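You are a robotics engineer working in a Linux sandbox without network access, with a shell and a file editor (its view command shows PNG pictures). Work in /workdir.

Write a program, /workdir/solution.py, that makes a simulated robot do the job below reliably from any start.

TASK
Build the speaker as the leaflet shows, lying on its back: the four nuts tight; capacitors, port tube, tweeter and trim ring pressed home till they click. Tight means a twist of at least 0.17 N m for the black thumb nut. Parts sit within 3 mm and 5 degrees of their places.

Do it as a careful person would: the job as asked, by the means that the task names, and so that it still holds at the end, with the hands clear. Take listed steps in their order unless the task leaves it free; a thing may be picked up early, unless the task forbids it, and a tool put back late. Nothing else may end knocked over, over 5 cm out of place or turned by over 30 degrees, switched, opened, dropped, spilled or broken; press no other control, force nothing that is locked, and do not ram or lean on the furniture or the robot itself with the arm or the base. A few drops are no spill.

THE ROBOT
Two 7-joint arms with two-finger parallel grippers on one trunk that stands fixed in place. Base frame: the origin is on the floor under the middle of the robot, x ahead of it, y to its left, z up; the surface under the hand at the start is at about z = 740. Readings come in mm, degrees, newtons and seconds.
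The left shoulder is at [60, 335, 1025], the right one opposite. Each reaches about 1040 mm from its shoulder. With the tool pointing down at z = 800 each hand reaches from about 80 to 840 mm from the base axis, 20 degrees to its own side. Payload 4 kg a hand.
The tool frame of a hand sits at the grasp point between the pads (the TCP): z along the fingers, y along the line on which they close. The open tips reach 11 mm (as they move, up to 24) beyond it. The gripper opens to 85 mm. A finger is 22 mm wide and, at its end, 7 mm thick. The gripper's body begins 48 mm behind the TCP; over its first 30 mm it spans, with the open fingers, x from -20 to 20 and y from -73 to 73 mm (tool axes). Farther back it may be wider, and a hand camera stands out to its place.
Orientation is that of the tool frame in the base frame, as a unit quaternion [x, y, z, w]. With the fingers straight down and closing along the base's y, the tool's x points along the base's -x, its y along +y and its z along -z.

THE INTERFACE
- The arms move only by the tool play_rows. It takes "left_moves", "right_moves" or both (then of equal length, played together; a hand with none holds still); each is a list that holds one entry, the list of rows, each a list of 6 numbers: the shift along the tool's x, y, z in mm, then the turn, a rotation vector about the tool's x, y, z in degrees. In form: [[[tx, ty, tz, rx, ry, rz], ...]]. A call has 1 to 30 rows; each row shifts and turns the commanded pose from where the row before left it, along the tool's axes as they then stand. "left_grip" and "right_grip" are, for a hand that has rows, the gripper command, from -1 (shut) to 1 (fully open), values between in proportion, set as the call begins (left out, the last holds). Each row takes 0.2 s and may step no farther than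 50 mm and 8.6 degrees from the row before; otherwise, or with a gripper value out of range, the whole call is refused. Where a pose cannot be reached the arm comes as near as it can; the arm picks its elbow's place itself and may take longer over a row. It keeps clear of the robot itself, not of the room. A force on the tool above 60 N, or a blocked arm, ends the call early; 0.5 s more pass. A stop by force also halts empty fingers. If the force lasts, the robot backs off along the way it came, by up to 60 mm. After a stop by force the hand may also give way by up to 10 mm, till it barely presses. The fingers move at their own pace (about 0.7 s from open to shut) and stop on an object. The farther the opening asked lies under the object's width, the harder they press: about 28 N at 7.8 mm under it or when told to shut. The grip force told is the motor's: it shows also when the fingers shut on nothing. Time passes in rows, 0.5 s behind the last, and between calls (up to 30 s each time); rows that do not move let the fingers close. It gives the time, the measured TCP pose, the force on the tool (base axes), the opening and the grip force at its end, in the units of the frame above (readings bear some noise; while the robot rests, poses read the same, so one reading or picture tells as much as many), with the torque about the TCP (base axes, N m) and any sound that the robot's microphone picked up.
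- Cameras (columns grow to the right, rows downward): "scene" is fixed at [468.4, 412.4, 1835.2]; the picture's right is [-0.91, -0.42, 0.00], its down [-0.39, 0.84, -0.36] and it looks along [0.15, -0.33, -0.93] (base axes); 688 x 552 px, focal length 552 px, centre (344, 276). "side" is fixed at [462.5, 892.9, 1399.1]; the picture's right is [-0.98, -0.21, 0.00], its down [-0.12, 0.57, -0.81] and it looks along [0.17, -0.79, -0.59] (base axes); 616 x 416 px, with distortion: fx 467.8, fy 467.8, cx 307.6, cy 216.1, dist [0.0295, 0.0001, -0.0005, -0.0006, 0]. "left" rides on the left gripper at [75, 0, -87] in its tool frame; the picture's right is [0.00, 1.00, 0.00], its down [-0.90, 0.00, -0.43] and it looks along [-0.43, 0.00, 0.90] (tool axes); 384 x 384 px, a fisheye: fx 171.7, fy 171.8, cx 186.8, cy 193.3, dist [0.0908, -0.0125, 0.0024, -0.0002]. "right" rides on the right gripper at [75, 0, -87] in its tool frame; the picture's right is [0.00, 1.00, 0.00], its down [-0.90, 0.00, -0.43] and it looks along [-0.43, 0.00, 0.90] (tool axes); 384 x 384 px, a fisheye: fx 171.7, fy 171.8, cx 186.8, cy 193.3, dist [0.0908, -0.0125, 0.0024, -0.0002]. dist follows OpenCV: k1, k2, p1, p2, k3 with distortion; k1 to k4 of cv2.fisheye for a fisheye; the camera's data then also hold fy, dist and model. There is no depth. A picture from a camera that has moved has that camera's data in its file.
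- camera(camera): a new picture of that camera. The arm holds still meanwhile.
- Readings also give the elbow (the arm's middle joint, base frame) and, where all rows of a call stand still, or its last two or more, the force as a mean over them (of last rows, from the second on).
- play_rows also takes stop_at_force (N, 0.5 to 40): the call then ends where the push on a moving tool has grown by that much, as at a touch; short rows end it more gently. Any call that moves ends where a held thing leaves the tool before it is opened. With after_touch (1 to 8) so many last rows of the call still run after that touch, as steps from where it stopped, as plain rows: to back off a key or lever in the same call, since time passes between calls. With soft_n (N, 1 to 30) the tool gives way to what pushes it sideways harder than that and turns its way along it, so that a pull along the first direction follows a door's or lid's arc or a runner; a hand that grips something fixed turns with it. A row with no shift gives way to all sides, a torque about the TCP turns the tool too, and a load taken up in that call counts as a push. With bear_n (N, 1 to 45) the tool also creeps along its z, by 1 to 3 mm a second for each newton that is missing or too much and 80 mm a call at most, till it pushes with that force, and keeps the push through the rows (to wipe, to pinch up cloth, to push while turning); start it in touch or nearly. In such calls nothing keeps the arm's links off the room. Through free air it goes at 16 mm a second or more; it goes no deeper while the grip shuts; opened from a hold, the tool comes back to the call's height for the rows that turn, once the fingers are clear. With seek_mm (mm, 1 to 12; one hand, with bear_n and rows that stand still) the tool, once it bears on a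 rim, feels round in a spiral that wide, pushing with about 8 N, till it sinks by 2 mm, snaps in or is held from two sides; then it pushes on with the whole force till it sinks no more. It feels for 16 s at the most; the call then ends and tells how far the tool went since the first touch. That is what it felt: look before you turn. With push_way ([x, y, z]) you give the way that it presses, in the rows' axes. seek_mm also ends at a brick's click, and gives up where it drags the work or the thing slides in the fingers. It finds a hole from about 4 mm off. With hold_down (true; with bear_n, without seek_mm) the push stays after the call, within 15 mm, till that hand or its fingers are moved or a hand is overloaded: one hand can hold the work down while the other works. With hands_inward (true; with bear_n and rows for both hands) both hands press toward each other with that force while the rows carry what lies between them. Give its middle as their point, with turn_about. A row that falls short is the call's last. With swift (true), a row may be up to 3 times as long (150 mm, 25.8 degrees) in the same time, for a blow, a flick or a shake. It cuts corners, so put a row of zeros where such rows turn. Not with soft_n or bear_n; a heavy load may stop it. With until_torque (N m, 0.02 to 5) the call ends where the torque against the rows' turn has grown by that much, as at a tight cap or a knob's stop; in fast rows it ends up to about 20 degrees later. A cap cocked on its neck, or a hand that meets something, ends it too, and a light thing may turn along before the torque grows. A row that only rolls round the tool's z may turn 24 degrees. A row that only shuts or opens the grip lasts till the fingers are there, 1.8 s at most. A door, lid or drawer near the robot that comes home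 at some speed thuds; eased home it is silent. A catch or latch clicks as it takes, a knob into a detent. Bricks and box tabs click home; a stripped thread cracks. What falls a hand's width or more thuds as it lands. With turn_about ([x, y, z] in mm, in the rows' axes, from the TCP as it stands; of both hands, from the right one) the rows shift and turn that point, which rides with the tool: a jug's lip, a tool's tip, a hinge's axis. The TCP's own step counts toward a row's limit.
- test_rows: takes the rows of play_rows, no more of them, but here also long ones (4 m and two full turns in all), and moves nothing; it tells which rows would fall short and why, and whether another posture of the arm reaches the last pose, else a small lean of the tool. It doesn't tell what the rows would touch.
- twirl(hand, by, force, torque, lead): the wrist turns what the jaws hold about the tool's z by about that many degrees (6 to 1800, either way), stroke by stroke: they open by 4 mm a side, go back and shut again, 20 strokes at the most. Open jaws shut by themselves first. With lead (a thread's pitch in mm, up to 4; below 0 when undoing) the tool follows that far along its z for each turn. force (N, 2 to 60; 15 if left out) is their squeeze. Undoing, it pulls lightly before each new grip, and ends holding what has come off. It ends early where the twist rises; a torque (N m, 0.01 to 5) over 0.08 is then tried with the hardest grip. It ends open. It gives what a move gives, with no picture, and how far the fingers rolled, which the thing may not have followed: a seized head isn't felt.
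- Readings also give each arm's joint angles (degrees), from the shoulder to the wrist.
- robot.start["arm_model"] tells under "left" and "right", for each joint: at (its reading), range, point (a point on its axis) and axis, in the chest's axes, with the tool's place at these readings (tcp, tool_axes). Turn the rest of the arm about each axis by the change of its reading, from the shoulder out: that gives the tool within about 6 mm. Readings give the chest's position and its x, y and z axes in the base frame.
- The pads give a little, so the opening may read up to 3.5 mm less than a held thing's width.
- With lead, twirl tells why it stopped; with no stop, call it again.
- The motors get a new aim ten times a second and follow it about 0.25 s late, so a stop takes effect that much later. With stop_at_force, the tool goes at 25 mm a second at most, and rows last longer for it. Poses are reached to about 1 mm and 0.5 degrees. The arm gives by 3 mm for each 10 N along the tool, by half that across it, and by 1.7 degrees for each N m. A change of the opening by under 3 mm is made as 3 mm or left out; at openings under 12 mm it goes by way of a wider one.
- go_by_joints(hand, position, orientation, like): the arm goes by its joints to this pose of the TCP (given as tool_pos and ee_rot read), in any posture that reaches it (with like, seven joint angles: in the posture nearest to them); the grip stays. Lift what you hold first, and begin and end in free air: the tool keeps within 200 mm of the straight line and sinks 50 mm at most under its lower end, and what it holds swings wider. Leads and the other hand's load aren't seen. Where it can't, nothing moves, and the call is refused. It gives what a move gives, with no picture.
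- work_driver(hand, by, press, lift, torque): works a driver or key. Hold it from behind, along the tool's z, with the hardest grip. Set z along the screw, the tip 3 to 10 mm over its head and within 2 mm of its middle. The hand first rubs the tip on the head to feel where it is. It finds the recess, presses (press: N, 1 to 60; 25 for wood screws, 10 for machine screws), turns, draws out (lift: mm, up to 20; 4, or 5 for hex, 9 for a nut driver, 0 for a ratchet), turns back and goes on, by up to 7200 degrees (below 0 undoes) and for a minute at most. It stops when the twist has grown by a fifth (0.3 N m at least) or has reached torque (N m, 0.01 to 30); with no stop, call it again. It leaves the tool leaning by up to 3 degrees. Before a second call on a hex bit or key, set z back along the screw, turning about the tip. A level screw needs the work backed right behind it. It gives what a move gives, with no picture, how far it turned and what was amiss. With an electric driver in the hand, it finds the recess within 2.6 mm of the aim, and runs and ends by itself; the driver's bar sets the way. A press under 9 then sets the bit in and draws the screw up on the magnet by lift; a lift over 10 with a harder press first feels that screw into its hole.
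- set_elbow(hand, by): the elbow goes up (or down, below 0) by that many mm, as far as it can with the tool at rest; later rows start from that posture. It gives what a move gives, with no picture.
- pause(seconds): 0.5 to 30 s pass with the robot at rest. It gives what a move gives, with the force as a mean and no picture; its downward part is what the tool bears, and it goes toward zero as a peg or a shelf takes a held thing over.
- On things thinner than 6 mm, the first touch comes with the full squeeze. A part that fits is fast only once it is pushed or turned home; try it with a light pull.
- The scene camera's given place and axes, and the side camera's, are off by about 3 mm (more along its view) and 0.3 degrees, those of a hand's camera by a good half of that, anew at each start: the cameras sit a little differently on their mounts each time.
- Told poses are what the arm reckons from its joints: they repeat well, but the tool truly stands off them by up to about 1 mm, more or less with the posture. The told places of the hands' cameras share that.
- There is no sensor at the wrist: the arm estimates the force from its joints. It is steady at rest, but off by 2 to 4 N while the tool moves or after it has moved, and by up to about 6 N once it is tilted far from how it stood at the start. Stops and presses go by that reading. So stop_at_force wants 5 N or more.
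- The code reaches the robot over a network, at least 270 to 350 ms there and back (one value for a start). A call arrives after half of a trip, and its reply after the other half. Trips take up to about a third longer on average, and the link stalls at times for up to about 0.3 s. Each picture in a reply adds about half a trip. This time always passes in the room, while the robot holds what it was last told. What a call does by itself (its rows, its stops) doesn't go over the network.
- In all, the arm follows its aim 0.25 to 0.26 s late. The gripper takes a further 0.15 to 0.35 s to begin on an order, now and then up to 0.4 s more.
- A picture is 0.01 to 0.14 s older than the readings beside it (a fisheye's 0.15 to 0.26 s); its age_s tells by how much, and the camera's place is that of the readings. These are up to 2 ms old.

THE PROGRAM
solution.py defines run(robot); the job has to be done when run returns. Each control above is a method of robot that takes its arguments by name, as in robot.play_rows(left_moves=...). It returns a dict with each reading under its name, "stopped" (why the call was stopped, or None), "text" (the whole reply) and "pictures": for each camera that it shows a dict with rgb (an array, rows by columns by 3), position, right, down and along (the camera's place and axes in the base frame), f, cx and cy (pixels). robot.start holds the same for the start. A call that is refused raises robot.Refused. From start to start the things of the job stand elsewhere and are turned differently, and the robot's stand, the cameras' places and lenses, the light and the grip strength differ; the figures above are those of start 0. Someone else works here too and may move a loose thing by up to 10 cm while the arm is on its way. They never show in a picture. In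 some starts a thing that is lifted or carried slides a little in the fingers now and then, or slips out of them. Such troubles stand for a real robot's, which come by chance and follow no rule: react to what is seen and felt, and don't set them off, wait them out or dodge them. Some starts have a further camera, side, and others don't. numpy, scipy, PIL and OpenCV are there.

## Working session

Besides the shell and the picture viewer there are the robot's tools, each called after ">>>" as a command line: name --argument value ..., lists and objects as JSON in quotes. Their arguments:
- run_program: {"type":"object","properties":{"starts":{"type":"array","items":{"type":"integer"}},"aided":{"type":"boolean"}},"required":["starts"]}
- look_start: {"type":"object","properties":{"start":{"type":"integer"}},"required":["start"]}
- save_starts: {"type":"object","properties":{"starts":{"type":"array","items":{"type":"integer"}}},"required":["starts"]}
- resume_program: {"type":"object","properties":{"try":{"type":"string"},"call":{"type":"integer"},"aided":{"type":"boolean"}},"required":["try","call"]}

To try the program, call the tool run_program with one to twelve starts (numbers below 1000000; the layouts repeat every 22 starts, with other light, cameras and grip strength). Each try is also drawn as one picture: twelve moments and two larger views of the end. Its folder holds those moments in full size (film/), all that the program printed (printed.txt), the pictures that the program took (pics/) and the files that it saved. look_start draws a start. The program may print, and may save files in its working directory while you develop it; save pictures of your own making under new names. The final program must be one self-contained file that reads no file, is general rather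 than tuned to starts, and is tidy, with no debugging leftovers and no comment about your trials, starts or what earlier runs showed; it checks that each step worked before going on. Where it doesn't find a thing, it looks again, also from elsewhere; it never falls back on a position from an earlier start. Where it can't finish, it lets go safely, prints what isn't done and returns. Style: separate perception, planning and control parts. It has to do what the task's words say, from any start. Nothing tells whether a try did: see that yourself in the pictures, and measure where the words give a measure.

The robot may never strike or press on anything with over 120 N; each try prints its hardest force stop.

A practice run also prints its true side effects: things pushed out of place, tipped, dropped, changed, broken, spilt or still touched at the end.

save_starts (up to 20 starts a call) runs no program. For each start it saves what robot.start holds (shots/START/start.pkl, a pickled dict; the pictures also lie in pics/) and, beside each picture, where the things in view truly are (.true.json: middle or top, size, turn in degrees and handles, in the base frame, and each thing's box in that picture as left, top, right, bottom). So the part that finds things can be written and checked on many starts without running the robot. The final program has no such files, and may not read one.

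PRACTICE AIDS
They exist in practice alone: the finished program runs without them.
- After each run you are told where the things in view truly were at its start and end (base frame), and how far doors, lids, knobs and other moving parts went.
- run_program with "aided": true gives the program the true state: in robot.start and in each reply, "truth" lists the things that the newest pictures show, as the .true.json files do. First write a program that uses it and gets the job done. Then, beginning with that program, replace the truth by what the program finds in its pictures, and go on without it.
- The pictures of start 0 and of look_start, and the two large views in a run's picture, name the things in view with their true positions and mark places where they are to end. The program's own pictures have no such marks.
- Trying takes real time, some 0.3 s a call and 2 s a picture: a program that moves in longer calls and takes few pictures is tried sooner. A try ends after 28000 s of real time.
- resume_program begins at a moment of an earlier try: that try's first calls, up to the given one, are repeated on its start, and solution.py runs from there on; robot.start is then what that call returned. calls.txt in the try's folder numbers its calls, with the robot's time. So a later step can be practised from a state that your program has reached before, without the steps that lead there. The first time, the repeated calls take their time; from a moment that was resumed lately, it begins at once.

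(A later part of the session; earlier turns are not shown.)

```bash
cd /workdir; cat src/1_model.py
```

```text
"""Builds the kit speaker with two arms.

The file has five parts: the shapes of the kit and of the hand, perception (fitting those shapes
to the hand cameras' pictures), planning (grasps, reach and clearance), control (arm motions) and
the job itself. Lengths are in mm, angles in degrees, and poses are 4 x 4 matrices in the base frame.
"""
from dataclasses import dataclass
from functools import cached_property
from itertools import product

import cv2
import numpy as np
from scipy import fft
from scipy.spatial.transform import Rotation

# ======================================================================================
# Shapes
# ======================================================================================

TABLE = 740.0
UP = np.array([0.0, 0.0, 1.0])
SIGNS = (-1, 1)


def shift(x=0.0, y=0.0, z=0.0):
    pose = np.eye(4)
    pose[:3, 3] = x, y, z
    return pose


def turn(x=0.0, y=0.0, z=0.0):
    pose = np.eye(4)
    pose[:3, :3] = Rotation.from_rotvec([x, y, z], degrees=True).as_matrix()
    return pose


def turn_of(pose):
    return Rotation.from_matrix(pose[:3, :3]).as_rotvec(degrees=True)


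def inv(pose):
    return np.linalg.inv(pose)


def apply(pose, points):
    return np.asarray(points) @ pose[:3, :3].T + pose[:3, 3]


def twisted(pose, twist, pivot):
    """The pose after a shift (twist[:3]) and a turn (twist[3:]) about the pivot."""
    return shift(*(pivot + twist[:3])) @ turn(*twist[3:]) @ shift(*-pivot) @ pose


def length(vectors):
    return np.linalg.norm(vectors, axis=-1)


def unit(vectors):
    return vectors / (length(vectors)[..., None] + 1e-12)


def wrap(angle):
    return (angle + 180) % 360 - 180


def azimuth(vector):
    return np.degrees(np.arctan2(vector[1], vector[0]))


def angle_between(a, b):
    return np.degrees(np.arccos(np.clip(unit(a) @ unit(b), -1, 1)))


@dataclass(frozen=True)
class Solid:
    """An upright cylinder (size: radius) or box (size: half sides), with round holes (x, y, r)."""
    paint: str
    z: tuple
    size: object
    at: tuple = (0, 0)
    holes: tuple = ()
    bore: str = None
    exact: bool = True

    @property
    def round(self):
        return np.isscalar(self.size)

    def distance(self, points):
        """Signed distance of points from the surface."""
        flat = points[..., :2] - self.at
        if self.round:
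            side = length(flat) - self.size
        else:
            over = abs(flat) - self.size
            side = length(np.maximum(over, 0)) + np.minimum(over.max(-1), 0)
        for x, y, r in self.holes:
            side = np.maximum(side, r - length(points[..., :2] - (x, y)))
        cap = np.maximum(self.z[0] - points[..., 2], points[..., 2] - self.z[1])
        return np.hypot(np.maximum(side, 0), np.maximum(cap, 0)) + np.minimum(np.maximum(side, cap), 0)

    def hit(self, eye, rays):
        """Where rays from the eye meet it: distance and face (0 end, 1 bore, 2 and 3 sides)."""
        def slab(axis, low, high):
            a, b = (low - eye[axis]) / rays[:, axis], (high - eye[axis]) / rays[:, axis]
            return np.minimum(a, b), np.maximum(a, b)

        def tube(x, y, r):
            start = eye[:2] - (x, y)
            a, b = rays[:, 0] ** 2 + rays[:, 1] ** 2, rays[:, :2] @ start
            gap = b * b - a * (start @ start - r * r)
            root = np.where(gap > 0, np.sqrt(abs(gap)), -1e9)
            return (-b - root) / a, (-b + root) / a

        rays = np.where(abs(rays) < 1e-9, 1e-9, rays)
        near, far = slab(2, *self.z)
        face = np.zeros(len(rays), int)
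        if self.round:
            sides = [tube(*self.at, self.size)]
        else:
            sides = [slab(k, self.at[k] - self.size[k], self.at[k] + self.size[k]) for k in (0, 1)]
        for k, (enter, leave) in enumerate(sides):
            face[enter > near] = 2 + k
            near, far = np.maximum(near, enter), np.minimum(far, leave)
        for hole in self.holes:
            enter, leave = tube(*hole)
            within = (enter <= near) & (near <= leave)
            near, face = np.where(within, leave, near), np.where(within, 1, face)
        return np.where((near < far) & (near > 0), near, np.inf), face

    def edges(self, eye):
        """Short pieces (middle, extent) of its rims and of its upright edges as seen from the eye."""
        def circle(x, y, r, z):
            a = np.linspace(0, 2 * np.pi, int(np.clip(2.5 * r, 16, 64)), endpoint=False)
            return np.c_[x + r * np.cos(a), y + r * np.sin(a), z + 0 * a, r * a[1] * np.c_[-np.sin(a), np.cos(a), 0 * a]]

        def line(a, b):
            a, b = np.array(a, float), np.array(b, float)
            count = int(np.clip(length(b - a) / 4, 1, 24))
            share = (np.arange(count)[:, None] + 0.5) / count
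            return np.c_[a + share * (b - a), np.tile((b - a) / count, (count, 1))]

        found = [circle(*hole, z) for hole in self.holes for z in self.z]
        if self.round:
            found += [circle(*self.at, self.size, z) for z in self.z]
            away = eye[:2] - self.at
            spread = np.arccos(min(1, self.size / (length(away) + 1e-9)))
            angles = [np.arctan2(away[1], away[0]) + s * spread for s in SIGNS]
            corners = [self.at + self.size * np.array([np.cos(a), np.sin(a)]) for a in angles]
        else:
            corners = [self.at + np.multiply(s, self.size) for s in ((1, 1), (-1, 1), (-1, -1), (1, -1))]
            found += [line((*corners[k - 1], z), (*corners[k], z)) for k in range(4) for z in self.z]
        if self.z[1] - self.z[0] > 5:
            found += [line((*c, self.z[0]), (*c, self.z[1])) for c in corners]
        return np.vstack(found)


@dataclass(frozen=True)
class Shape:
    """Solids, the paint and the level of its tell-tale outline, and how often it repeats in a turn (0: round)."""
    paint: str
    level: float
    repeats: int
    solids: tuple

    @cached_property
    def height(self):
        return max(s.z[1] for s in self.solids)

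    @cached_property
    def radius(self):
        return max(length(s.at) + s.size if s.round else length(np.abs(s.at) + s.size) for s in self.solids)

    @cached_property
    def size(self):
        return np.hypot(self.radius, self.height / 2)

    @cached_property
    def points(self):
        return np.vstack([solid.edges(np.array([1e3, 0, 0]))[:, :3] for solid in self.solids])

    def distance(self, points):
        return np.min([s.distance(points) for s in self.solids], axis=0)

    def resting(self, attitude):
        """Its pose when it lies turned that way on the plane z = 0, with its middle over the origin."""
        middle = apply(attitude, [0, 0, self.height / 2])
        return shift(*-middle[:2], -apply(attitude, self.points)[:, 2].min()) @ attitude


def bore(r, x=0, y=0):
    return ((x, y, r),)


STUDS = ((-113, 63), (-113, -63), (113, -63), (113, 63))
DOWEL_HOLES = ((-75, 72.5), (-75, -72.5), (50, 72.5), (50, -72.5))
SOCKETS = ((8, 22), (8, -22))
POST = (-22, 0)
BRACE_SLOT = 3.0
WOOFER_HOLE, TWEETER_HOLE, PORT_HOLE = (-55, 0), (42, 0), (96, 0)
STAND_HEIGHT = 14
HOLDER_PLACES = tuple((x, 0, 4) for x in (-60, -20, 20, 60))

SHAPES = {
    'cabinet': Shape('brown', 74.5, 1, (
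        Solid('wood', (0, 9), (115, 65), exact=False),
        *(Solid('brown', (0, 75), (130, 7.5), (0, 72.5 * s), bore='shadow',
                holes=tuple((x, y, 4.15) for x, y in DOWEL_HOLES if y * s > 0)) for s in SIGNS),
        *(Solid('brown', (0, 75), (7.5, 65), (122.5 * s, 0)) for s in SIGNS),
        *(Solid('wood', (9, 75), (7, 7), (108 * s, 58 * t), exact=False) for s in SIGNS for t in SIGNS),
        *(Solid('wood', (9, 66), (2, 4.5), (BRACE_SLOT + 8.5 * s, 60.5 * t), exact=False) for s in SIGNS for t in SIGNS),
        *(Solid('metal', (75, 95), 3, at, exact=False) for at in STUDS),
        *(Solid('metal', (9, 27), 2.5, (23, 27 * s), exact=False) for s in SIGNS))),
    'baffle': Shape('grey', 11.5, 1, (
        Solid('grey', (0, 12), (130, 80), holes=(
            (*WOOFER_HOLE, 43.7), (*TWEETER_HOLE, 19.3), (*PORT_HOLE, 15.3),
            *((*at, 3.6) for at in STUDS), *((*at, 4.4) for at in DOWEL_HOLES))),)),
    'stand': Shape('wood', 13.5, 2, (Solid('wood', (0, STAND_HEIGHT), (110, 70), exact=False),)),
    'board': Shape('green', 1.2, 1, (
        Solid('green', (0, 1.7), (45, 35), holes=((-37, 27, 3.2), (-37, -27, 3.2))),
        *(Solid('black', (1.7, 10), 10.7, at, bore(8.4, *at)) for at in SOCKETS),
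        Solid('white', (1.7, 20.3), 3.8, POST),
        Solid('orange', (1.7, 19), (6.5, 10), (36, 0), exact=False))),
    'holder': Shape('brown', 13.5, 2, (Solid('brown', (0, 14), (80, 15)),)),
    'woofer': Shape('yellow', 45.5, 0, (
        Solid('black', (0, 30), 29, exact=False), Solid('black', (30, 44), 42, holes=bore(37), exact=False),
        Solid('yellow', (30, 46), 37, exact=False), Solid('black', (44.3, 48.8), 52.3, holes=bore(36)),
        Solid('metal', (41, 67), 11, exact=False))),
    'ring': Shape('black', 9, 0, (
        Solid('black', (0, 10.7), 60.1, holes=bore(53)), Solid('black', (3.7, 9.3), 54, holes=bore(45.7)),
        Solid('black', (9.3, 12), 56, holes=bore(50), exact=False))),
    'tweeter': Shape('black', 31, 0, (
        Solid('table', (0, 23), 18.7, exact=False), Solid('black', (23, 31.6), 25.8),
        Solid('yellow', (31.6, 32.8), 16), Solid('black', (32.8, 39), 11, exact=False))),
    'port': Shape('black', 54, 0, (
        Solid('black', (0, 55), 13, exact=False), Solid('black', (1, 44.6), 14.4),
        Solid('black', (44.6, 54.4), 19.8))),
    'pad': Shape('foam', 23, 2, (
        Solid('foam', (0, 25), (35, 15), exact=False), Solid('foam', (1, 24), (37.3, 16.7)))),
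    'coil': Shape('black', 15.5, 0, (
        Solid('black', (0, 1), 16, holes=bore(4.9)), Solid('copper', (1, 15), 15, holes=bore(5), exact=False),
        Solid('black', (15, 16), 15.9, holes=bore(4.9)))),
    'nut': Shape('black', 13, 0, (
        Solid('black', (0, 1.5), 10.5, exact=False), Solid('black', (1.5, 13.6), 12.1, holes=bore(3), bore='shadow'))),
    'capacitor': Shape('yellow', 16, 0, (
        Solid('yellow', (0, 2.5), 7, exact=False), Solid('yellow', (2.5, 23.9), 8), Solid('metal', (23.9, 24), 6))),
    'brace': Shape('wood', 29, 2, (Solid('wood', (0, 29.7), (6, 64)),)),
    'dowel': Shape('wood', 29, 0, (Solid('wood', (0, 30), 3, exact=False), Solid('wood', (0.8, 29.2), 3.9))),
}
KIT = (('baffle', 1), ('woofer', 1), ('ring', 1), ('board', 1), ('holder', 1), ('pad', 2), ('tweeter', 1),
       ('port', 1), ('coil', 1), ('nut', 4), ('capacitor', 2), ('brace', 1))


class Thing:
    """A shape at a pose, which is kept relative to its host; its origin is the middle of its underside."""

    def __init__(self, kind, local, host=None):
        self.kind, self.shape = kind, SHAPES[kind]
        self.local, self.host = local, host

    @property
    def pose(self):
        return self.local if self.host is None else self.host.pose @ self.local

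    @pose.setter
    def pose(self, pose):
        self.local = pose if self.host is None else inv(self.host.pose) @ pose

    @property
    def middle(self):
        return apply(self.pose, [0, 0, self.shape.height / 2])

    @property
    def points(self):
        return apply(self.pose, self.shape.points)

    @property
    def tilt(self):
        return angle_between(self.pose[:3, 2], UP)

    def ride_on(self, host):
        """From now on it moves with the host: another thing, an arm, or None for the table."""
        pose = self.pose
        self.host = host
        self.pose = pose

    def distance(self, points):
        return self.shape.distance(apply(inv(self.pose), points))

    def overlap(self, other):
        """How deep the two would lie in each other."""
        if length(self.middle - other.middle) > self.shape.size + other.shape.size:
            return 0.0
        cores = [(t.middle + share * (t.points - t.middle), o) for t, o in ((self, other), (other, self)) for share in (1, 0.6)]
        return -min(o.distance(points[t.distance(points) < 0.5]).min(initial=0)
                    for (points, o), t in zip(cores, (self, self, other, other)))


def fingertip(opening):
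    """How far the fingertips reach beyond the TCP."""
    return np.sqrt(57.15 ** 2 - (opening / 2 - 5.7) ** 2) - 32.9


def hand_blocks(opening):
    """The links of the gripper and its palm, each as a cloud of points in the tool frame."""
    def block(a, b, thick, wide):
        a, b = np.array(a, float), np.array(b, float)
        across = unit(b - a)[::-1] * (thick, -thick)
        steps = np.linspace(0, 1, int(length(b - a) / 6) + 2)
        return np.array([(x, *(a + t * (b - a) + s * across))
                         for x in np.linspace(-wide, wide, 5) for t in steps for s in SIGNS])

    pad, tip = opening / 2, fingertip(opening)
    swing = np.arcsin(36.8 / 57.15) - np.arcsin((pad - 5.7) / 57.15) - 0.12
    knee = (30.6 + 31.7 * np.cos(swing), -84.4 + 31.7 * np.sin(swing))
    finger = [block((pad + 3.5, tip), (pad + 3.5, tip - 38), 3.5, 11),
              block((pad + 6, tip - 14), (pad + 11, tip - 42), 5.5, 8),
              block((pad + 1, tip - 44), (pad + 29, tip - 53), 6, 13.5),
              block((12.7, -78), (pad + 9, tip - 42), 7.5, 19.5),
              block(knee, (pad + 25, tip - 51), 6, 13.5)]
    palm = [block((y, z), (y, -150), 13, wide) for y in (-25, 0, 25) for z, wide in ((-47, 18), (-68, 37))]
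    return finger + [points * (1, -1, 1) for points in finger] + palm
```

```bash
cd /workdir; cat src/2_perception.py | head -420
```

```text
# ======================================================================================
# Perception
# ======================================================================================

PAINTS = {'table': (190, 158, 110), 'wood': (190, 153, 104), 'brown': (128, 94, 74), 'grey': (168, 168, 159),
          'green': (44, 100, 61), 'black': (57, 54, 50), 'foam': (100, 99, 97), 'yellow': (175, 138, 42),
          'orange': (205, 115, 52), 'copper': (140, 80, 48), 'white': (235, 230, 206), 'metal': (185, 180, 160),
          'shadow': (35, 30, 28)}
SIDE_TONE = np.array([-0.55, 0.15, 0.3])
LOOK_ALIKES = (('black', 'foam', 'shadow'), ('wood', 'table'))
PAINT_INDEX = {name: k for k, name in enumerate(PAINTS)}
OPPONENTS = np.array([[1 / 3, 1 / 3, 1 / 3], [2, -2, 0], [0.9, 0.9, -1.8]], np.float32)
DARK_LEVEL = 15
FAINT_STEP = 0.14
FEW_EDGES = 15
SEEN, PLAIN, FOUND = 0.36, 0.5, 0.78
WORK_AREA = ((480, 990), (-560, 620))


def tone(rgb):
    """Log brightness, redness and yellowness; light and colour cast only add a constant to them."""
    return np.log(np.asarray(rgb, np.float32) + DARK_LEVEL) @ OPPONENTS.T


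TONES = tone(list(PAINTS.values()))


def sample(image, pixels, how=cv2.INTER_LINEAR):
    pixels = np.asarray(pixels, np.float32)
    if pixels.ndim == 2:
        return sample(image, pixels[None], how)[0]
    return cv2.remap(image, pixels[..., 0], pixels[..., 1], how)


class View:
    """A picture from a hand's fisheye camera."""

    def __init__(self, picture, tool, opening, mount):
        self.rgb = np.asarray(picture['rgb'], np.float32)
        self.focal = np.array([picture['f'], picture['fy']])
        self.centre = np.array([picture['cx'], picture['cy']])
        self.bend = np.r_[picture['dist'][::-1], 1]
        self.told = np.eye(4)
        self.told[:3] = np.transpose([picture[key] for key in ('right', 'down', 'along', 'position')])
        self.tool, self.opening = tool, opening
        self.tones = tone(cv2.GaussianBlur(self.rgb, (0, 0), 0.7))
        self.steps = [cv2.Sobel(self.tones, -1, *order, scale=0.4) for order in ((1, 0), (0, 1))]
        self.odds = None
        self.set_mount(mount)

    def set_mount(self, mount):
        """Takes the camera's offset from its told place, and masks out the hand and the lens's rim."""
        self.pose = self.told @ mount
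        self.eye = self.pose[:3, 3]
        free = np.zeros(self.rgb.shape[:2], np.uint8)
        cv2.circle(free, tuple(int(c) for c in self.centre), int(1.2 * self.focal[0]), 1, -1)
        for points in hand_blocks(self.opening):
            cv2.fillConvexPoly(free, cv2.convexHull(self.project(apply(self.tool, points)).round().astype(np.int32)), 0)
        self.free = cv2.erode(free, np.ones((5, 5)), borderValue=0).astype(np.float32)

    def project(self, points):
        local = (points - self.eye) @ self.pose[:3, :3]
        radius = np.hypot(local[..., 0], local[..., 1]) + 1e-9
        angle = np.minimum(np.arctan2(radius, local[..., 2]), 1.8)
        return local[..., :2] * (angle * np.polyval(self.bend, angle ** 2) / radius)[..., None] * self.focal + self.centre

    def likeness(self, paint):
        """For each pixel, how much it looks like the paint, judged against the table's own colour."""
        if self.odds is None:
            pixels = self.project(table_grid(WORK_AREA, 12, TABLE))
            seen = sample(self.tones, pixels)[sample(self.free, pixels) > 0.9]
            table = np.median(seen, axis=0)
            for _ in range(3):
                table = np.average(seen, axis=0, weights=np.exp(-20 * length(seen - table) ** 2) + 1e-9)
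            off = (self.tones - table + TONES[0])[:, :, None] - TONES
            self.odds = sum(weight * (1 + length((off - shade * SIDE_TONE) / (0.6, 0.35, 0.4)) ** 2) ** -4
                            for shade, weight in ((0, 1), (1, 0.5)))
        alike = next((group for group in LOOK_ALIKES if paint in group), (paint,))
        return (self.odds[..., [PAINT_INDEX[p] for p in alike]].sum(-1) / self.odds.sum(-1)).astype(np.float32)


def table_grid(area, step, z):
    x, y = np.meshgrid(np.arange(*area[0], step), np.arange(*area[1], step), indexing='ij')
    return np.stack([x, y, np.full(x.shape, z)], -1)


def cast(things, eye, rays):
    """What each ray meets first: its distance and the tone that it should have there."""
    depth = (TABLE - eye[2]) / np.minimum(rays[:, 2], -1e-3)
    tones = np.tile(TONES[0], (len(rays), 1))
    for thing in things:
        to_middle = thing.middle - eye
        near = np.flatnonzero(to_middle @ to_middle - (rays @ to_middle) ** 2 < thing.shape.size ** 2 + 1)
        if not len(near):
            continue
        back = inv(thing.pose)
        local_eye, local_rays, up = apply(back, eye), rays[near] @ back[:3, :3].T, abs(back[:3, 2])
        for solid in thing.shape.solids:
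            distance, face = solid.hit(local_eye, local_rays)
            first = distance < depth[near]
            shade = 1 - np.array([up[2], 0, *([length(up[:2])] * 2 if solid.round else up[:2])])
            paints = [PAINT_INDEX[p] for p in (solid.paint, solid.bore or solid.paint, solid.paint, solid.paint)]
            depth[near[first]] = distance[first]
            tones[near[first]] = (TONES[paints] + np.outer(shade, SIDE_TONE) * (solid.paint != 'black'))[face[first]]
    return depth, tones


class Relief:
    """How high things stand over each spot of the table, widened by a margin."""
    STEP = 4
    AREA = ((380, 1080), (-700, 760))

    def __init__(self, things, margin):
        grid = table_grid(self.AREA, self.STEP, TABLE)
        eye = np.array([700, 0, 1e5])
        rays = unit(grid - eye).reshape(-1, 3)
        tops = (eye[2] + cast(things, eye, rays)[0] * rays[:, 2]).reshape(grid.shape[:2])
        width = 2 * int(np.ceil(margin / self.STEP)) + 1
        self.tops = cv2.dilate(tops, cv2.getStructuringElement(cv2.MORPH_ELLIPSE, (width, width)))

    def under(self, points):
        cells = ((points[..., :2] - [a[0] for a in self.AREA]) / self.STEP).round().astype(int)
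        cells = np.clip(cells, 0, np.array(self.tops.shape) - 1)
        return self.tops[cells[..., 0], cells[..., 1]]


class Outline:
    """The edges of a thing that a view should show, with the change of tone expected across each."""
    PROBES = np.arange(-1.75, 1.8, 0.5)

    def __init__(self, thing, view, scene):
        pose, eye, self.view = thing.pose, view.eye, view
        scene = [thing] + [t for t in scene if t is not thing]
        edges = np.vstack([s.edges(apply(inv(pose), eye)) for s in thing.shape.solids if s.exact])
        points, along = apply(pose, edges[:, :3]), edges[:, 3:] @ pose[:3, :3].T
        shown = cast(scene, eye, unit(points - eye))[0] > length(points - eye) - 0.3
        shown &= sample(view.free, view.project(points)) > 0.9
        points, along = points[shown], along[shown]
        pixels, reach = view.project(points), length(points - eye)
        across = unit(np.cross(points - eye, along))
        extents = (view.project(points + 0.01 * along) - pixels) / 0.01
        normals = unit(extents)[:, ::-1] * (1, -1)
        gain = ((view.project(points + 0.05 * across) - pixels) * normals).sum(1, keepdims=True) / 0.05
        normals, gain = normals * np.sign(gain), abs(gain) + 1e-6
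        probes = points + self.PROBES[:, None, None] * across / gain
        depth, tones = cast(scene, eye, unit(probes - eye).reshape(-1, 3))
        steps = np.diff(tones.reshape(probes.shape), axis=0)
        places = self.PROBES[1:, None] - 0.25
        blend = np.exp(-0.5 * (places / 1.3) ** 2)
        contrast = (steps * blend[..., None]).sum(0)
        shares = np.maximum((steps * unit(contrast)).sum(-1), 0) * blend
        keep = (shares[len(shares) // 2] > np.maximum(0.05, 0.35 * shares.sum(0)))
        keep &= depth.reshape(probes.shape[:2])[2:-2].min(0) > 0.9 * reach
        pull = (shares * places).sum(0) / (shares.sum(0) + 1e-9)
        self.points, self.pixels = points[keep], (pixels + pull[:, None] * normals)[keep]
        self.normals, self.gain, self.contrast = normals[keep], (across * gain)[keep], unit(contrast)[keep]
        self.weights = np.minimum(length(extents) / 2, 1)[keep]
        self.doubt = np.interp(length(contrast), [0.2, 0.7, 1.1], [0.9, 0.4, 0.2])[keep]

    def __len__(self):
        return len(self.points)

    def strength(self, steps):
        """How much of the changes of tone (..., edge, 3) is of the expected sort."""
        return np.maximum((steps * self.contrast).sum(-1), self.doubt * length(steps))

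    def support(self, pixels):
        """How well the picture bears out each edge (0 to 1) if it lies at these pixels."""
        right, down = (sample(step, pixels) for step in self.view.steps)
        steps = right * self.normals[:, :1] + down * self.normals[:, 1:]
        return self.strength(steps) ** 2 / ((right ** 2 + down ** 2).sum(-1) + FAINT_STEP ** 2)

    def offsets(self, span):
        """For each edge, how many pixels along its normal the picture has it, and a weight for that."""
        along = np.arange(-span - 1.5, span + 1.51, 0.25)
        lines = sample(self.view.rgb, self.pixels + along[:, None, None] * self.normals, cv2.INTER_CUBIC)
        lines = cv2.sepFilter2D(lines, -1, np.ones(1), cv2.getGaussianKernel(13, 2.2))
        steps = 6 * (lines[2:] - lines[:-2]) / (lines.mean(0) + DARK_LEVEL) @ OPPONENTS.T
        strength, along = self.strength(steps), along[2:-2]
        before, here, after = strength[:-2], strength[1:-1], strength[2:]
        merit = ((here >= before) & (here > after)) * np.sqrt(here) * np.exp(-0.7 * (along[:, None] / span) ** 2)
        best = merit.argmax(0), np.arange(len(self))
        a, b, c = before[best], here[best], after[best]
        between = np.clip(0.5 * (a - c) / (a - 2 * b + c - 1e-9), -1, 1)
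        clear = (merit[best] > 0) * b ** 2 / (b ** 2 + (2 * FAINT_STEP) ** 2)
        return along[best[0]] + 0.25 * between, self.weights * clear

    def slopes(self, pivot):
        """Pixels that each edge moves along its normal per unit of a twist about the pivot."""
        return np.c_[self.gain, np.radians(np.cross(self.points - pivot, self.gain))]


def outlines(thing, views, scene):
    return [o for o in (Outline(thing, view, scene) for view in views) if len(o) >= 4]


def match(thing, views, scene):
    """How well the pictures show the thing at its pose, from 0 to 1."""
    seen = outlines(thing, views, scene)
    return sum(o.support(o.pixels) @ o.weights for o in seen) / (sum(o.weights.sum() for o in seen) + 1)


def sweep(thing, views, scene, twists, pivot):
    """Moves the thing by that one of the twists which the pictures bear out best."""
    turns = Rotation.from_rotvec(twists[:, 3:], degrees=True).as_matrix()
    total = -1e-3 * length(twists)
    for outline in outlines(thing, views, scene):
        moved = (outline.points - pivot) @ turns.transpose(0, 2, 1) + pivot + twists[:, None, :3]
        pixels = outline.view.project(moved)
        total += (outline.support(pixels) * sample(outline.view.free, pixels)) @ outline.weights
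    thing.pose = twisted(thing.pose, twists[total.argmax()], pivot)


def robust_step(slopes, offsets, weights, so_far, span):
    """A least-squares step that ignores stray edges; each unknown has a prior of unit spread."""
    step = np.zeros(len(so_far))
    for scale in np.geomspace(span, max(0.3, span / 6), 8):
        trust = 10 * weights / (1 + ((offsets - slopes @ step) / scale) ** 2) ** 2
        step = np.linalg.solve((slopes.T * trust) @ slopes + np.eye(len(step)), slopes.T @ (trust * offsets) - so_far)
    return step


def refine(thing, views, scene, freedom, pivot=None, spans=(2.5, 1.5, 1.2)):
    """Fits the pose to the pictures. The rows of freedom are the twists by which it may well be off."""
    pivot = thing.middle if pivot is None else pivot
    start, amounts = thing.pose, np.zeros(len(freedom))
    for span in spans:
        seen = outlines(thing, views, scene)
        if not seen:
            break
        slopes = np.vstack([o.slopes(pivot) for o in seen]) @ freedom.T
        offsets, weights = np.hstack([o.offsets(span) for o in seen])
        amounts += robust_step(slopes, offsets, weights, amounts, span)
        thing.pose = twisted(start, amounts @ freedom, pivot)
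    return match(thing, views, scene)


def leeway(flat, rise=0.0, tilt=0.0, spin=0.0):
    return np.diag([flat, flat, rise, tilt, tilt, spin])


def looks_round(thing):
    return thing.shape.repeats == 0 and abs(thing.pose[2, 2]) > 0.98


def track(thing, views, scene, within, rise=0.0, tilt=0.0):
    """Finds a thing that lies within so many mm of its pose; gives the match."""
    steps = np.linspace(-within, within, 2 * int(min(within, 8)) + 1)
    swing = 0 if looks_round(thing) else np.degrees(within / max(thing.shape.radius, 30))
    spins = np.linspace(-swing, swing, 7 if swing else 1)
    sweep(thing, views, scene, np.array([(x, y, 0, 0, 0, a) for x, y, a in product(steps, steps, spins)]), thing.middle)
    return refine(thing, views, scene, leeway(3, rise, tilt, swing))


def settle_way_round(thing, views, scene):
    """Turns a nearly symmetrical thing end for end if the pictures show it better so."""
    fits = []
    for pose in (thing.pose, thing.pose @ turn(z=180)):
        thing.pose = pose
        fits.append((track(thing, views, scene, 2), thing.pose))
    thing.pose = max(fits, key=lambda fit: fit[0])[1]


def calibrate_mount(cabinet, views, scene):
    """The offset of a camera from its told place, from pictures of the cabinet at several rolls of the hand."""
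    spread, freedom = np.array([2, 2, 2.5, 0.2, 0.2, 0.2]), leeway(5, spin=3)
    start, pivot, amounts = cabinet.pose, cabinet.middle, np.zeros(12)
    for span in (9, 7, 5, 3, 2, 1.5, 1.2):
        seen = outlines(cabinet, views, scene)
        of_mount = np.vstack([-o.slopes(o.view.eye) @ np.kron(np.eye(2), o.view.pose[:3, :3]) for o in seen])
        slopes = np.c_[of_mount * spread, np.vstack([o.slopes(pivot) for o in seen]) @ freedom.T]
        amounts += robust_step(slopes, *np.hstack([o.offsets(span) for o in seen]), amounts, span)
        cabinet.pose = twisted(start, amounts[6:] @ freedom, pivot)
        mount = twisted(np.eye(4), amounts[:6] * spread, np.zeros(3))
        for view in views:
            view.set_mount(mount)
    return mount


def grain(image, floor):
    """Edges as complex numbers: twice their direction as the angle, their clearness as the size."""
    x, y = (cv2.Sobel(image, -1, *order, scale=0.4).reshape(*image.shape[:2], -1) for order in ((0, 1), (1, 0)))
    return ((x + 1j * y) ** 2).sum(-1) / ((x * x + y * y).sum(-1) + floor ** 2)


def top_view(paint, grid, views, scene):
    """How much the points of a grid look like the paint, and the edges there, over all views that show them."""
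    colour, edges, cover = 0, 0, 0.3
    for view in views:
        pixels, sights = view.project(grid), grid[1::3, 1::3] - view.eye
        depth = cast(scene, view.eye, unit(sights).reshape(-1, 3))[0].reshape(sights.shape[:2])
        shown = cv2.resize((depth > length(sights) - 1).astype(np.float32), grid.shape[1::-1])
        weight = cv2.erode(sample(view.free, pixels), np.ones((3, 3))) * shown * unit(view.eye - grid)[..., 2] ** 2
        likeness = sample(view.likeness(paint), pixels)
        plain = cv2.erode(likeness, np.ones((3, 3))) if paint == 'wood' else 1
        colour = colour + weight * likeness
        edges = edges + weight * plain * grain(sample(view.tones, pixels), FAINT_STEP)
        cover = cover + weight
    return colour / cover, edges / cover


def propose(shape, rest, views, scene, area, ground):
    """Likely poses, best first, of a shape that rests in a given way on the ground (a height for each point)."""
    upright = abs(rest[2, 2]) > 0.9
    level = apply(rest, [0, 0, shape.level if upright else shape.height / 2])[2]
    step = float(np.clip(shape.size / 25, 1.5, 4))
    grid = table_grid(area, step, 0.0)
    grid[..., 2] = ground(grid) + level
    half = int(shape.size / step) + 5
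    padded = [fft.next_fast_len(n + 2 * half) for n in grid.shape[:2]]

    def spectrum(image):
        return fft.fft2(image.astype(np.complex64), padded)

    colour, edges = map(spectrum, top_view(shape.paint, grid, views, scene))
    patch = table_grid([(-half * step, (half + 0.5) * step)] * 2, step, level)
    sweep_to = 1 if upright and not shape.repeats else 360 / max(shape.repeats, 1)
    best, spin = np.full(grid.shape[:2], -1.0, np.float32), np.zeros(grid.shape[:2])
    for angle in np.arange(0, sweep_to, np.degrees(2 * step / shape.size)):
        local = apply(inv(turn(z=angle) @ rest), patch)
        inside = np.any([s.distance(local) < 0 for s in shape.solids if s.paint == shape.paint], 0).astype(np.float32)
        around = (cv2.dilate(inside, np.ones((7, 7))) - inside) * (shape.paint != 'wood')
        rim = grain(cv2.GaussianBlur(inside, (0, 0), 0.6), 2.0)
        answer = edges * spectrum(rim / abs(rim).sum()).conj()
        answer += colour * spectrum(inside / inside.sum() - around / max(around.sum(), 1)).conj()
        score = np.roll(fft.ifft2(answer).real, (half, half), (0, 1))[:len(best), :best.shape[1]]
        spin[score > best], best = angle, np.maximum(best, score)
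    peaks = np.argwhere(best >= cv2.dilate(best, np.ones((7, 7))))
    peaks = peaks[np.argsort(-best[tuple(peaks.T)])[:60]]
    return [(best[i, j], shift(*grid[i, j] - level * UP) @ turn(z=spin[i, j]) @ rest) for i, j in peaks]


def detect(kind, views, scene, count, ground, area=WORK_AREA, attitude=np.eye(4)):
    """The likeliest things of a kind that are not in the scene yet, as (merit, thing), best first."""
    shape, found = SHAPES[kind], []
    for score, pose in propose(shape, shape.resting(attitude), views, scene, area, ground):
        thing = Thing(kind, pose)
        if all(thing.overlap(other) < 3 for other in scene + [t for _, t in found]):
            found.append((track(thing, views, scene, 3) + score / 2, thing))
        if len(found) == count + 3:
            break
    return sorted(found, key=lambda f: -f[0])[:count]


def track_load(part, view, scene, tool, opening):
    """Finds how a held part sits in the fingers, where it may have slid or swung; gives the match."""
    x, y, none = tool[:3, 0], tool[:3, 1], np.zeros(3)
    pivot = apply(tool, [0, 0, fingertip(opening) - 6])
    freedom = np.array([np.r_[0.4 * x, none], np.r_[0.3 * y, none], np.r_[0.6 * UP, none],
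                        np.r_[none, 0.7 * y], np.r_[none, 0.5 * x], np.r_[none, UP * bool(part.shape.repeats)]])
    before = part.pose
    steady = refine(part, [view], scene, freedom, pivot)
    print('  load', part.kind, round(steady, 2), (part.pose - before)[:3, 3].round(1), round(sum(o.weights.sum() for o in outlines(part, [view], scene))))  # DEV
    if steady < SEEN:
        part.pose = before
    if sum(o.weights.sum() for o in outlines(part, [view], scene)) < FEW_EDGES:
        return steady
    kept, part.pose = part.pose, before
    slips = product(range(-4, 15), range(-9, 10), np.arange(-20, 20.1, 2))
    sweep(part, [view], scene, np.array([np.r_[out * x - down * UP, swing * y] for down, out, swing in slips]), pivot)
    slid = refine(part, [view], scene, 2 * freedom, pivot)
    if slid < max(steady + 0.12, PLAIN):
        part.pose = kept
    else: print('  slid', part.kind, round(steady, 2), round(slid, 2), (part.pose - before)[:3, 3].round(1), turn_of(part.pose @ inv(before)).round(1))  # DEV
    return max(steady, slid)


class Bench:
    """The things on the table, as far as they have been found."""

    def __init__(self):
        self.things, self.fitted = [], []

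    def first(self, kind):
        return next(t for t in self.things if t.kind == kind)

    def without(self, *things):
        return [t for t in self.things if t not in things]

    @property
    def work(self):
        """The part of the speaker that shows best from above."""
        cabinet = self.first('cabinet')
        return next((t for t in self.things if t.kind == 'baffle' and t.host is cabinet), cabinet)

    def move_work(self, pose):
        """Puts the whole speaker so that its topmost part has this pose."""
        cabinet = self.first('cabinet')
        cabinet.pose = pose @ inv(self.work.pose) @ cabinet.pose

    def track_work(self, view):
        """Updates the speaker's pose; False if the picture does not show it near there."""
        work, cabinet = self.work, self.first('cabinet')
        cabinet.pose = shift(*cabinet.pose[:2, 3], TABLE) @ turn(z=azimuth(cabinet.pose[:, 0]))
        before = work.pose
        seen = track(work, [view], self.things, 6, 0.6, 0.1) > SEEN
        found, work.pose = work.pose, before
        if seen:
            self.move_work(found)
        return seen

    def take_stock(self, views):
        """Adds the parts of the kit that the views show; gives the kinds that are still missing."""
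        missing = []
        for kind, count in KIT:
            count -= sum(t.kind == kind for t in self.things)
            if not count:
                continue
            foot = TABLE + STAND_HEIGHT * (kind == 'baffle')
            found = [t for merit, t in detect(kind, views, self.things, count, lambda _: foot) if merit > FOUND]
            self.things += found
            missing += [kind] * (count - len(found))
            if found and kind == 'baffle':
                self.things.append(Thing('stand', found[0].pose @ shift(z=-STAND_HEIGHT)))
            if found and kind == 'holder':
                self.things += [Thing('dowel', shift(*place), found[0]) for place in HOLDER_PLACES]
        return missing
```

```bash
cd /workdir; cat src/3_planning.py src/4_control.py
```

```text
# ======================================================================================
# Planning
# ======================================================================================

@dataclass(frozen=True)
class Hold:
    """How a part is handled."""
    point: tuple  # where the fingertips reach, in its frame
    headings: tuple  # the ways the hand may face there; None for any
    leans: tuple  # of the hand, in order of liking
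    width: float  # openings: on the part,
    gape: float  # before taking it,
    release: float  # after letting go,
    stance: float  # and for pressing on it
    top: float  # the level that is pressed on
    entry: float  # heights over its seat: where it first meets the work,
    drop: float = 0.0  # and where it is let go


LEANS = (10, 18, 26, 34, 42)
HOLDS = {
    'board': Hold((*POST, 3.5), (180, 150, 210), (0, 10, 20, 30), 8, 26, 18, 0, 20.3, 14),
    'capacitor': Hold((0, 0, 10), None, (0, *LEANS), 16, 32, 24, 0, 24, 8.3),
    'coil': Hold((0, 0, 2.5), None, (0, *LEANS), 31.5, 46, 37, 14, 16, 19),
    'pad': Hold((0, 0, 12), (0, 180), (6, 14, 22, 30), 19, 48, 36, 12, 23.3, 8, 1),
    'brace': Hold((0, 0, 4), (90, 270), (10, 0, 20, 30), 12, 28, 22, 0, 30, 35),
    'dowel': Hold((0, 0, 12), None, LEANS, 8, 22, 16, 0, 30, 20, 9.5),
    'baffle': Hold((5.7, 0, 1.2), (90, 270), (0, 10, 20), 37, 50, 48, 12, 12, 20),
    'nut': Hold((0, 0, 2.5), None, (0, 10, 20, 30), 23.5, 36, 32, 12, 14, 8),
    'tweeter': Hold((0, 0, 15), None, LEANS, 51.4, 68, 60, 32, 32, 23, 9.5),
    'port': Hold((0, 0, 33), None, LEANS, 39, 56, 48, 24, 54.5, 45, 13.5),
    'woofer': Hold((0, 0, 43), None, LEANS, 22, 40, 34, 0, 67, 44.5),
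    'ring': Hold((0, -52.8, 1.5), None, (0, *LEANS), 15, 32, 22, 85, 12, 4.5, 3),
}
RING_CHORD = 13  # off its middle by this much, the open fingertips stand on the ring's ridge
CAMERA = np.array([75.0, 0.0, -87.0])
CAMERA_HOUSING = np.array(list(product(np.linspace(40, 100, 5), np.linspace(-35, 35, 6), (-76, -100, -125))))


def pointing(heading, lean=0.0):
    """The tool pointing down, its camera toward the heading and its fingers leaning that way."""
    return turn(z=heading) @ turn(x=180) @ turn(y=lean)


def heading_of(tool):
    return azimuth(tool[:3, 1]) + 90


def hand_points(opening):
    return np.vstack(hand_blocks(opening) + [CAMERA_HOUSING])


def clearance(points, things):
    """The least distance of the points from the table and the things, up to 20 mm."""
    least = min(20.0, 4 * (points[:, 2].min() - TABLE))
    for thing in things:
        near = points[length(points - thing.middle) < thing.shape.size + least]
        if len(near):
            least = min(least, thing.distance(near).min())
    return least


class Reach:
    """What one arm can reach."""

    def __init__(self, start, side):
        model = start['arm_model'][side]
        joints = np.array(model['point'])
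        self.shoulder = start['chest position'] + joints[1] @ np.array(start['chest axes'])
        self.span = length(joints[3] - joints[1]) + length(joints[5] - joints[3])
        self.hand = length(model['tcp'] - joints[5])

    def to_wrist(self, tool):
        return apply(tool, [0, 0, -self.hand]) - self.shoulder

    def spare(self, tool):
        return self.span - length(self.to_wrist(tool))

    def roll(self, tool):
        """The heading of the hand from the line of the arm; the wrist cannot roll through 180."""
        return wrap(heading_of(tool) - azimuth(self.to_wrist(tool)))

    def allows(self, tool, lift=0.0):
        return abs(self.roll(tool)) < 152 and self.spare(tool) > 8 and self.spare(shift(z=lift) @ tool) > 4

    def drawn_in(self, tool, spare):
        """The pose, moved level toward the shoulder if need be to have that much reach to spare."""
        away = self.to_wrist(tool)
        excess = length(away[:2]) - np.sqrt(max((self.span - spare) ** 2 - away[2] ** 2, 0))
        return shift(*-max(excess, 0) * unit(away[:2])) @ tool

    def between(self, start, end, shares):
        """Poses on the straight way between two, with the wrist rolling the way that it can."""
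        ends = []
        for tool in (start, end):
            heading = azimuth(self.to_wrist(tool)) + self.roll(tool)
            ends.append(np.r_[tool[:3, 3], heading, turn_of(inv(pointing(heading)) @ tool)])
        blends = ends[0] + np.outer(shares, ends[1] - ends[0])
        return [shift(*b[:3]) @ pointing(b[3]) @ turn(*b[4:]) for b in blends]


def effort(poses, pace):
    """For each pose of a path, how many rows it takes to get there."""
    steps = [inv(a) @ b for a, b in zip(poses, poses[1:])]
    return np.cumsum([0] + [max(length(s[:3, 3]) / pace, length(turn_of(s)) / 8, 1e-6) for s in steps])


def straight_path(reach, start, end, pace):
    count = int(np.ceil(effort(reach.between(start, end, np.linspace(0, 1, 9)), pace)[-1]))
    return reach.between(start, end, np.arange(1, count + 1) / count)


def clear_path(reach, start, end, body, relief, headroom, floor, pace):
    """A path up, across and down on which the body (points in the tool frame) stays over the relief."""
    shares = np.linspace(0, 1, 61)
    poses = reach.between(start, end, shares)
    need = []
    for pose in poses:
        points = apply(pose, body)
        need.append(pose[2, 3] + (np.maximum(relief.under(points) + headroom, floor) - points[:, 2]).max())
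    run = length((end - start)[:2, 3]) + length(turn_of(inv(start) @ end))
    need = np.maximum(need, min(start[2, 3], end[2, 3]))
    need = np.minimum(np.maximum.accumulate(np.maximum(need, start[2, 3])),
                      np.maximum.accumulate(np.maximum(need, end[2, 3])[::-1])[::-1])
    need[0], need[-1] = max(need[0], start[2, 3]), max(need[-1], end[2, 3])
    heights = (need - np.maximum(run * abs(shares[:, None] - shares) - 10, 0)).max(1)

    def lifted(at):
        return [reach.drawn_in(shift(z=z - pose[2, 3]) @ pose, 2)
                for pose, z in zip(reach.between(start, end, at), np.interp(at, shares, heights))]

    rows = effort(lifted(shares), pace)
    across = lifted(np.interp(np.linspace(0, rows[-1], int(np.ceil(rows[-1])) + 1), rows, shares))
    up = straight_path(reach, start, across[0], 0.7 * pace) if across[0][2, 3] > start[2, 3] + 0.01 else []
    down = straight_path(reach, across[-1], end, 0.7 * pace) if across[-1][2, 3] > end[2, 3] + 0.01 else []
    return up + across[1:] + across[-1:] * bool(down) + down


def grasps(part):
    """Ways to hold an upright part: the tool's pose in its frame, and how little that way is liked."""
    hold = HOLDS[part.kind]
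    for (rank, lean), heading in product(enumerate(hold.leans), hold.headings or range(0, 360, 15)):
        corner = shift(z=11 * np.sin(np.radians(lean)))
        at = shift(*hold.point) @ turn(z=heading) if hold.headings else turn(z=heading) @ shift(*hold.point)
        yield corner @ at @ pointing(0, lean) @ shift(z=-fingertip(hold.width)), rank


def awkwardness(reach, tool, points, things, lift, roll=0.0):
    """A cost for having the hand (its points) at a pose; infinite where it cannot be."""
    if not reach.allows(tool, lift):
        return np.inf
    room = clearance(apply(tool, points), things)
    if room < 0:
        return np.inf
    return 12 / (room + 1.5) + abs(reach.roll(tool) - roll) / 90 + max(0, 25 - reach.spare(tool)) / 12


def spins(pose, count=24):
    """The pose turned all round the upright line through its origin."""
    return [twisted(pose, np.array([0, 0, 0, 0, 0, 360 * k / count]), pose[:3, 3]) for k in range(count)]


@dataclass
class Move:
    """An arm takes a part with a grasp (the tool in the part's frame) and brings it to a goal."""
    arm: object
    grasp: np.ndarray
    goal: np.ndarray


class Planner:
    """Chooses arms and poses for what stands on the bench."""

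    def __init__(self, arms, bench):
        self.arms, self.bench = arms, bench
        self.table = None

    def mark_table(self):
        """The table surely reaches as far as the kit is spread on it."""
        self.table = cv2.convexHull(np.vstack([t.points[:, :2] for t in self.bench.things]).astype(np.float32))

    def easiest(self, arms, tools, opening, things, lift, roll=0.0):
        """The cost, arm and pose of the least awkward of these poses."""
        points = hand_points(opening)
        return min(((awkwardness(arm.reach, tool, points, things, lift, roll) + arm.parked / 2, arm, tool)
                    for arm, tool in product(arms, tools)), key=lambda option: option[0])

    def path(self, arm, goal, opening):
        body = np.vstack([hand_points(arm.opening), hand_points(opening)])
        relief = Relief(self.bench.without(arm.load), 14)
        if not arm.load:
            return clear_path(arm.reach, arm.aim, goal, body, relief, 20, TABLE + 80, 46)
        body = np.vstack([body, apply(arm.load.local, arm.load.shape.points)])
        return clear_path(arm.reach, arm.aim, goal, body, relief, 20, TABLE + 45, 36)

    def viewpoint(self, eye, arms):
        """An arm and a pose that bring its camera to this place, or as near it as can be, looking down."""
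        tools = [shift(*eye) @ pointing(heading, 20) @ shift(*-CAMERA) for heading in range(0, 360, 30)]
        arm, tool = min(product(arms, tools), key=lambda o: (
            abs(o[0].reach.roll(o[1])) + 90 * o[0].parked + 2 * max(0, 20 - o[0].reach.spare(o[1]))))
        return arm, arm.reach.drawn_in(tool, 15)

    def placing(self, arm, part, grasp, goals, drop=0.0):
        """The cost and the goal of the easiest way to set down a part that is held with this grasp."""
        cost, _, tool = self.easiest([arm], [shift(z=drop) @ goal @ grasp for goal in goals], HOLDS[part.kind].release,
                                     self.bench.without(part), max(TABLE + 120 - goals[0][2, 3], 30), 60 * (part.kind == 'nut'))
        return cost, shift(z=-drop) @ tool @ inv(grasp)

    def move(self, part, goals, drop=0.0, square=False):
        """The easiest move of a part to one of the goals, or None. A square grasp has the tool along its axis."""
        hold, others = HOLDS[part.kind], self.bench.without(part)
        points = np.vstack([hand_points(hold.width), hand_points(hold.gape)])
        least, best, placings = np.inf, None, {}
        for (grasp, rank), arm in product(grasps(part), self.arms):
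            if rank >= least or (square and grasp[2, 2] > -0.999):
                continue
            cost = rank + awkwardness(arm.reach, part.pose @ grasp, points, others, 70)
            if cost >= least:
                continue
            key = arm, (grasp if hold.headings else grasp[2]).round(2).tobytes()
            if key not in placings:
                extra, goal = self.placing(arm, part, grasp, goals, drop)
                placings[key] = extra, goal @ grasp
            if cost + placings[key][0] < least:
                least, best = cost + placings[key][0], Move(arm, grasp, placings[key][1] @ inv(grasp))
        return best

    def seating(self, part, seat):
        """A move that takes the part straight to its seat, or None."""
        if part.kind == 'pad':  # It goes in tilted, so that the gripper's linkage clears the wall beside it.
            cabinet = self.bench.first('cabinet').pose
            side = np.sign(apply(inv(cabinet), seat[:3, 3])[1])
            seat = twisted(seat, np.r_[0, 0, 2, 8 * side * cabinet[:3, 0]], seat[:3, 3])
        goals = [seat @ spin for spin in spins(np.eye(4), part.shape.repeats or 24)]
        return self.move(part, goals, HOLDS[part.kind].drop, square=part.kind == 'nut')

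    def free_spots(self, part, toward):
        """Places on the table with room for the part and the fingers, those on its way first."""
        grid = table_grid(WORK_AREA, 25, TABLE).reshape(-1, 3)
        room = part.shape.size + 30
        grid = grid[Relief(self.bench.without(part), room).under(grid) < TABLE + 1]
        grid = grid[[cv2.pointPolygonTest(self.table, tuple(spot[:2]), True) > room for spot in grid]]
        return grid[np.argsort(length(grid - part.middle) + length(grid - toward))]

    def relay(self, part, seat):
        """A move to a place on the table from which the part can go straight to its seat, or None."""
        start = part.local
        for spot in self.free_spots(part, seat[:3, 3])[:40]:
            goals = []
            for goal in spins(shift(*spot), 6 if part.shape.repeats else 1):
                part.pose = goal
                if self.seating(part, seat):
                    goals += [goal] if part.shape.repeats else spins(goal)
            part.local = start
            move = goals and self.move(part, goals)
            if move:
                return move
        return None

    def set_down(self, arm, toward):
        """A pose on the table for the part that the arm holds, or None."""
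        part = arm.load
        for spot in self.free_spots(part, toward)[:60]:
            cost, goal = self.placing(arm, part, inv(part.local), spins(shift(*spot), 12))
            if cost < np.inf:
                return goal
        return None

    def press(self, part, attempt):
        """An arm and a pose whose fingertips rest on the part; further attempts face other ways."""
        hold = HOLDS[part.kind]
        ring = part.kind == 'ring'
        spot = apply(part.pose, [*((0, 0) if ring else hold.point[:2]), hold.top])
        tools = [shift(*spot) @ pointing(heading, lean) @ shift(RING_CHORD * ring * (-1) ** attempt + 11 * bool(lean), 0, -fingertip(hold.stance))
                 for lean in (0, 8, 16) for heading in range(0, 360, 15)]
        for count in (24, 48, 72):
            cost, arm, tool = self.easiest(self.arms, tools[:count], hold.stance, self.bench.without(part),
                                           max(TABLE + 120 - spot[2], 30), (0, 90, -60, 45)[attempt % 4])
            if cost < np.inf:
                return arm, tool
        return None

    def pull(self):
        """The least shift of the speaker that lets an upright hand reach every stud, or None."""
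        cabinet = self.bench.first('cabinet')
        around = [t for t in self.bench.without(cabinet) if t not in self.bench.fitted]
        for offset in sorted(product(range(-120, 41, 4), range(-100, 101, 4)), key=length):
            pose = shift(*offset) @ cabinet.pose
            spare = min(max(arm.reach.spare(pose @ shift(*at, 150) @ pointing(0)) for arm in self.arms) for at in STUDS)
            if offset == (0, 0) and spare > 7:
                return None
            if spare > 12 and clearance(apply(shift(z=5) @ pose, cabinet.shape.points), around) > 6:
                return shift(*offset)
        return None


# ======================================================================================
# Control
# ======================================================================================

STILL = [0.0] * 6
TOUCH_FORCE = 5
GIVE = 0.85  # mm by which the commanded pose sinks below the tool for each newton that it bears on


class Setback(Exception):
    """A step did not go as planned; it may be tried again."""


class Lost(Setback):
    """A thing is not where it was."""

    def __init__(self, thing):
        super().__init__(f'the {thing.kind} is not where it was')
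        self.thing = thing


class Arm:
    """One arm with its gripper and camera. pose is where the tool is, aim where it was told to be."""

    def __init__(self, robot, side):
        self.robot, self.side = robot, side
        self.reach = Reach(robot.start, side)
        self.outward = np.sign(self.reach.shoulder[1])
        self.posture = robot.start[side + '_joint angles']
        self.mount, self.load, self.parked, self.clicked = np.eye(4), None, False, False
        self.read(robot.start)
        self.aim = self.pose

    def read(self, reply):
        self.pose = shift(*reply[self.side + '_tool_pos'])
        self.pose[:3, :3] = Rotation.from_quat(reply[self.side + '_ee_rot']).as_matrix()
        self.force = np.array(reply[self.side + '_force'])
        self.opening = reply[self.side + '_opening']
        self.stopped = reply.get('stopped') or ''
        self.clicked |= any(sound in str(reply.get('heard')) for sound in ('snap', 'click'))

    def play(self, rows, opening=None, **options):
        if opening is not None:
            options[self.side + '_grip'] = float(opening / 42.5 - 1)
        for k in range(0, len(rows), 30):
            options[self.side + '_moves'] = [np.array(rows[k:k + 30], float).tolist()]
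            self.read(self.robot.play_rows(**options))
            if self.stopped:
                self.aim = self.pose
                break
        if self.load and ('left the tool' in self.stopped or self.opening < 3):
            raise Lost(self.unload(None))

    def unload(self, host):
        part, self.load = self.load, None
        part.ride_on(host)
        return part

    def follow(self, poses, settle=0, **options):
        steps = [inv(a) @ b for a, b in zip([self.aim] + poses, poses)]
        self.aim = poses[-1]
        self.play([np.r_[s[:3, 3], turn_of(s)] for s in steps] + [STILL] * settle, **options)

    def miss(self, goal):
        return length((self.pose - goal)[:3, 3]) + 2 * length(turn_of(inv(goal) @ self.pose))

    def go_along(self, poses, opening=None):
        """Moves through free air and checks that the tool got there."""
        self.follow(poses, settle=2, opening=opening)
        if self.stopped:
            raise Setback(f'the {self.side} arm was stopped on its way')
        if 3 < self.miss(poses[-1]) < 40:
            self.aim = self.pose
            self.follow(straight_path(self.reach, self.aim, poses[-1], 20), settle=2)
        if self.miss(poses[-1]) > 6:
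            self.aim = self.pose
            raise Setback(f'the {self.side} arm fell short')
        self.aim = self.reach.between(self.aim, self.pose, [0.5])[0]

    def go(self, goal, pace=30, opening=None):
        self.go_along(straight_path(self.reach, self.aim, goal, pace), opening)

    def feel_down(self, goal, pace=3, force=TOUCH_FORCE):
        """Lines up over the goal and goes down to it; True if it touched something first."""
        over = shift(z=max(self.aim[2, 3] - goal[2, 3] - 1, 0)) @ goal
        path = straight_path(self.reach, self.aim, over, pace) + straight_path(self.reach, over, goal, pace)
        self.follow(path, stop_at_force=force)
        return bool(self.stopped)

    def rise(self, height):
        """Straight up, by as much of the height as the arm can reach."""
        while height > 10 and self.reach.spare(shift(z=height) @ self.pose) < 2:
            height -= 5
        self.follow(straight_path(self.reach, self.aim, shift(z=height) @ self.pose, 48), settle=2)
        self.aim = self.pose

    def grip(self, opening):
        self.play([STILL], opening)

    def bear(self, force, rows=(STILL,) * 10, **options):
        """Presses straight down while it plays the rows."""
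        self.play(rows, bear_n=force, push_way=(-self.aim[2, :3]).tolist(), **options)
        if not self.stopped:
            self.aim = shift(z=-GIVE * max(self.force[2], 0)) @ self.pose

    def seek(self, force, width):
        """Feels round for the hole that the held part stands on the rim of, and presses it in."""
        self.bear(force, [STILL] * 2, seek_mm=width)

    def jiggle(self, radius):
        """Rubs once round a small circle with a light push, keeping the hand's bearing."""
        ring = [(0, 0, 0), *(radius * turn(z=angle)[:3, 0] for angle in range(0, 361, 30)), (0, 0, 0)]
        self.bear(TOUCH_FORCE, [np.r_[step @ self.aim[:3, :3], 0, 0, 0] for step in np.diff(ring, axis=0)] + [STILL] * 8)

    def roll(self, angle, lead):
        """Turns what is held about the tool's axis, following a thread."""
        count = int(abs(angle) / 20)
        self.follow([self.aim @ shift(z=lead * a / 360) @ turn(z=a) for a in np.linspace(0, angle, count + 1)[1:]])

    def twirl(self, **options):
        """Turns a nut stroke by stroke; gives how far the fingers rolled."""
        reply = self.robot.twirl(hand=self.side, **options)
        self.read(reply)
        self.aim = self.pose
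        return reply['fingers rolled']

    def unwind(self, goal):
        """Goes to a pose in free air by the joints, back into the posture that it began with."""
        self.read(self.robot.go_by_joints(hand=self.side, position=goal[:3, 3].tolist(), like=self.posture,
                                          orientation=Rotation.from_matrix(goal[:3, :3]).as_quat().tolist()))
        self.aim = self.pose

    def look(self):
        return View(self.robot.camera(camera=self.side)['pictures'][self.side], self.pose, self.opening, self.mount)
```

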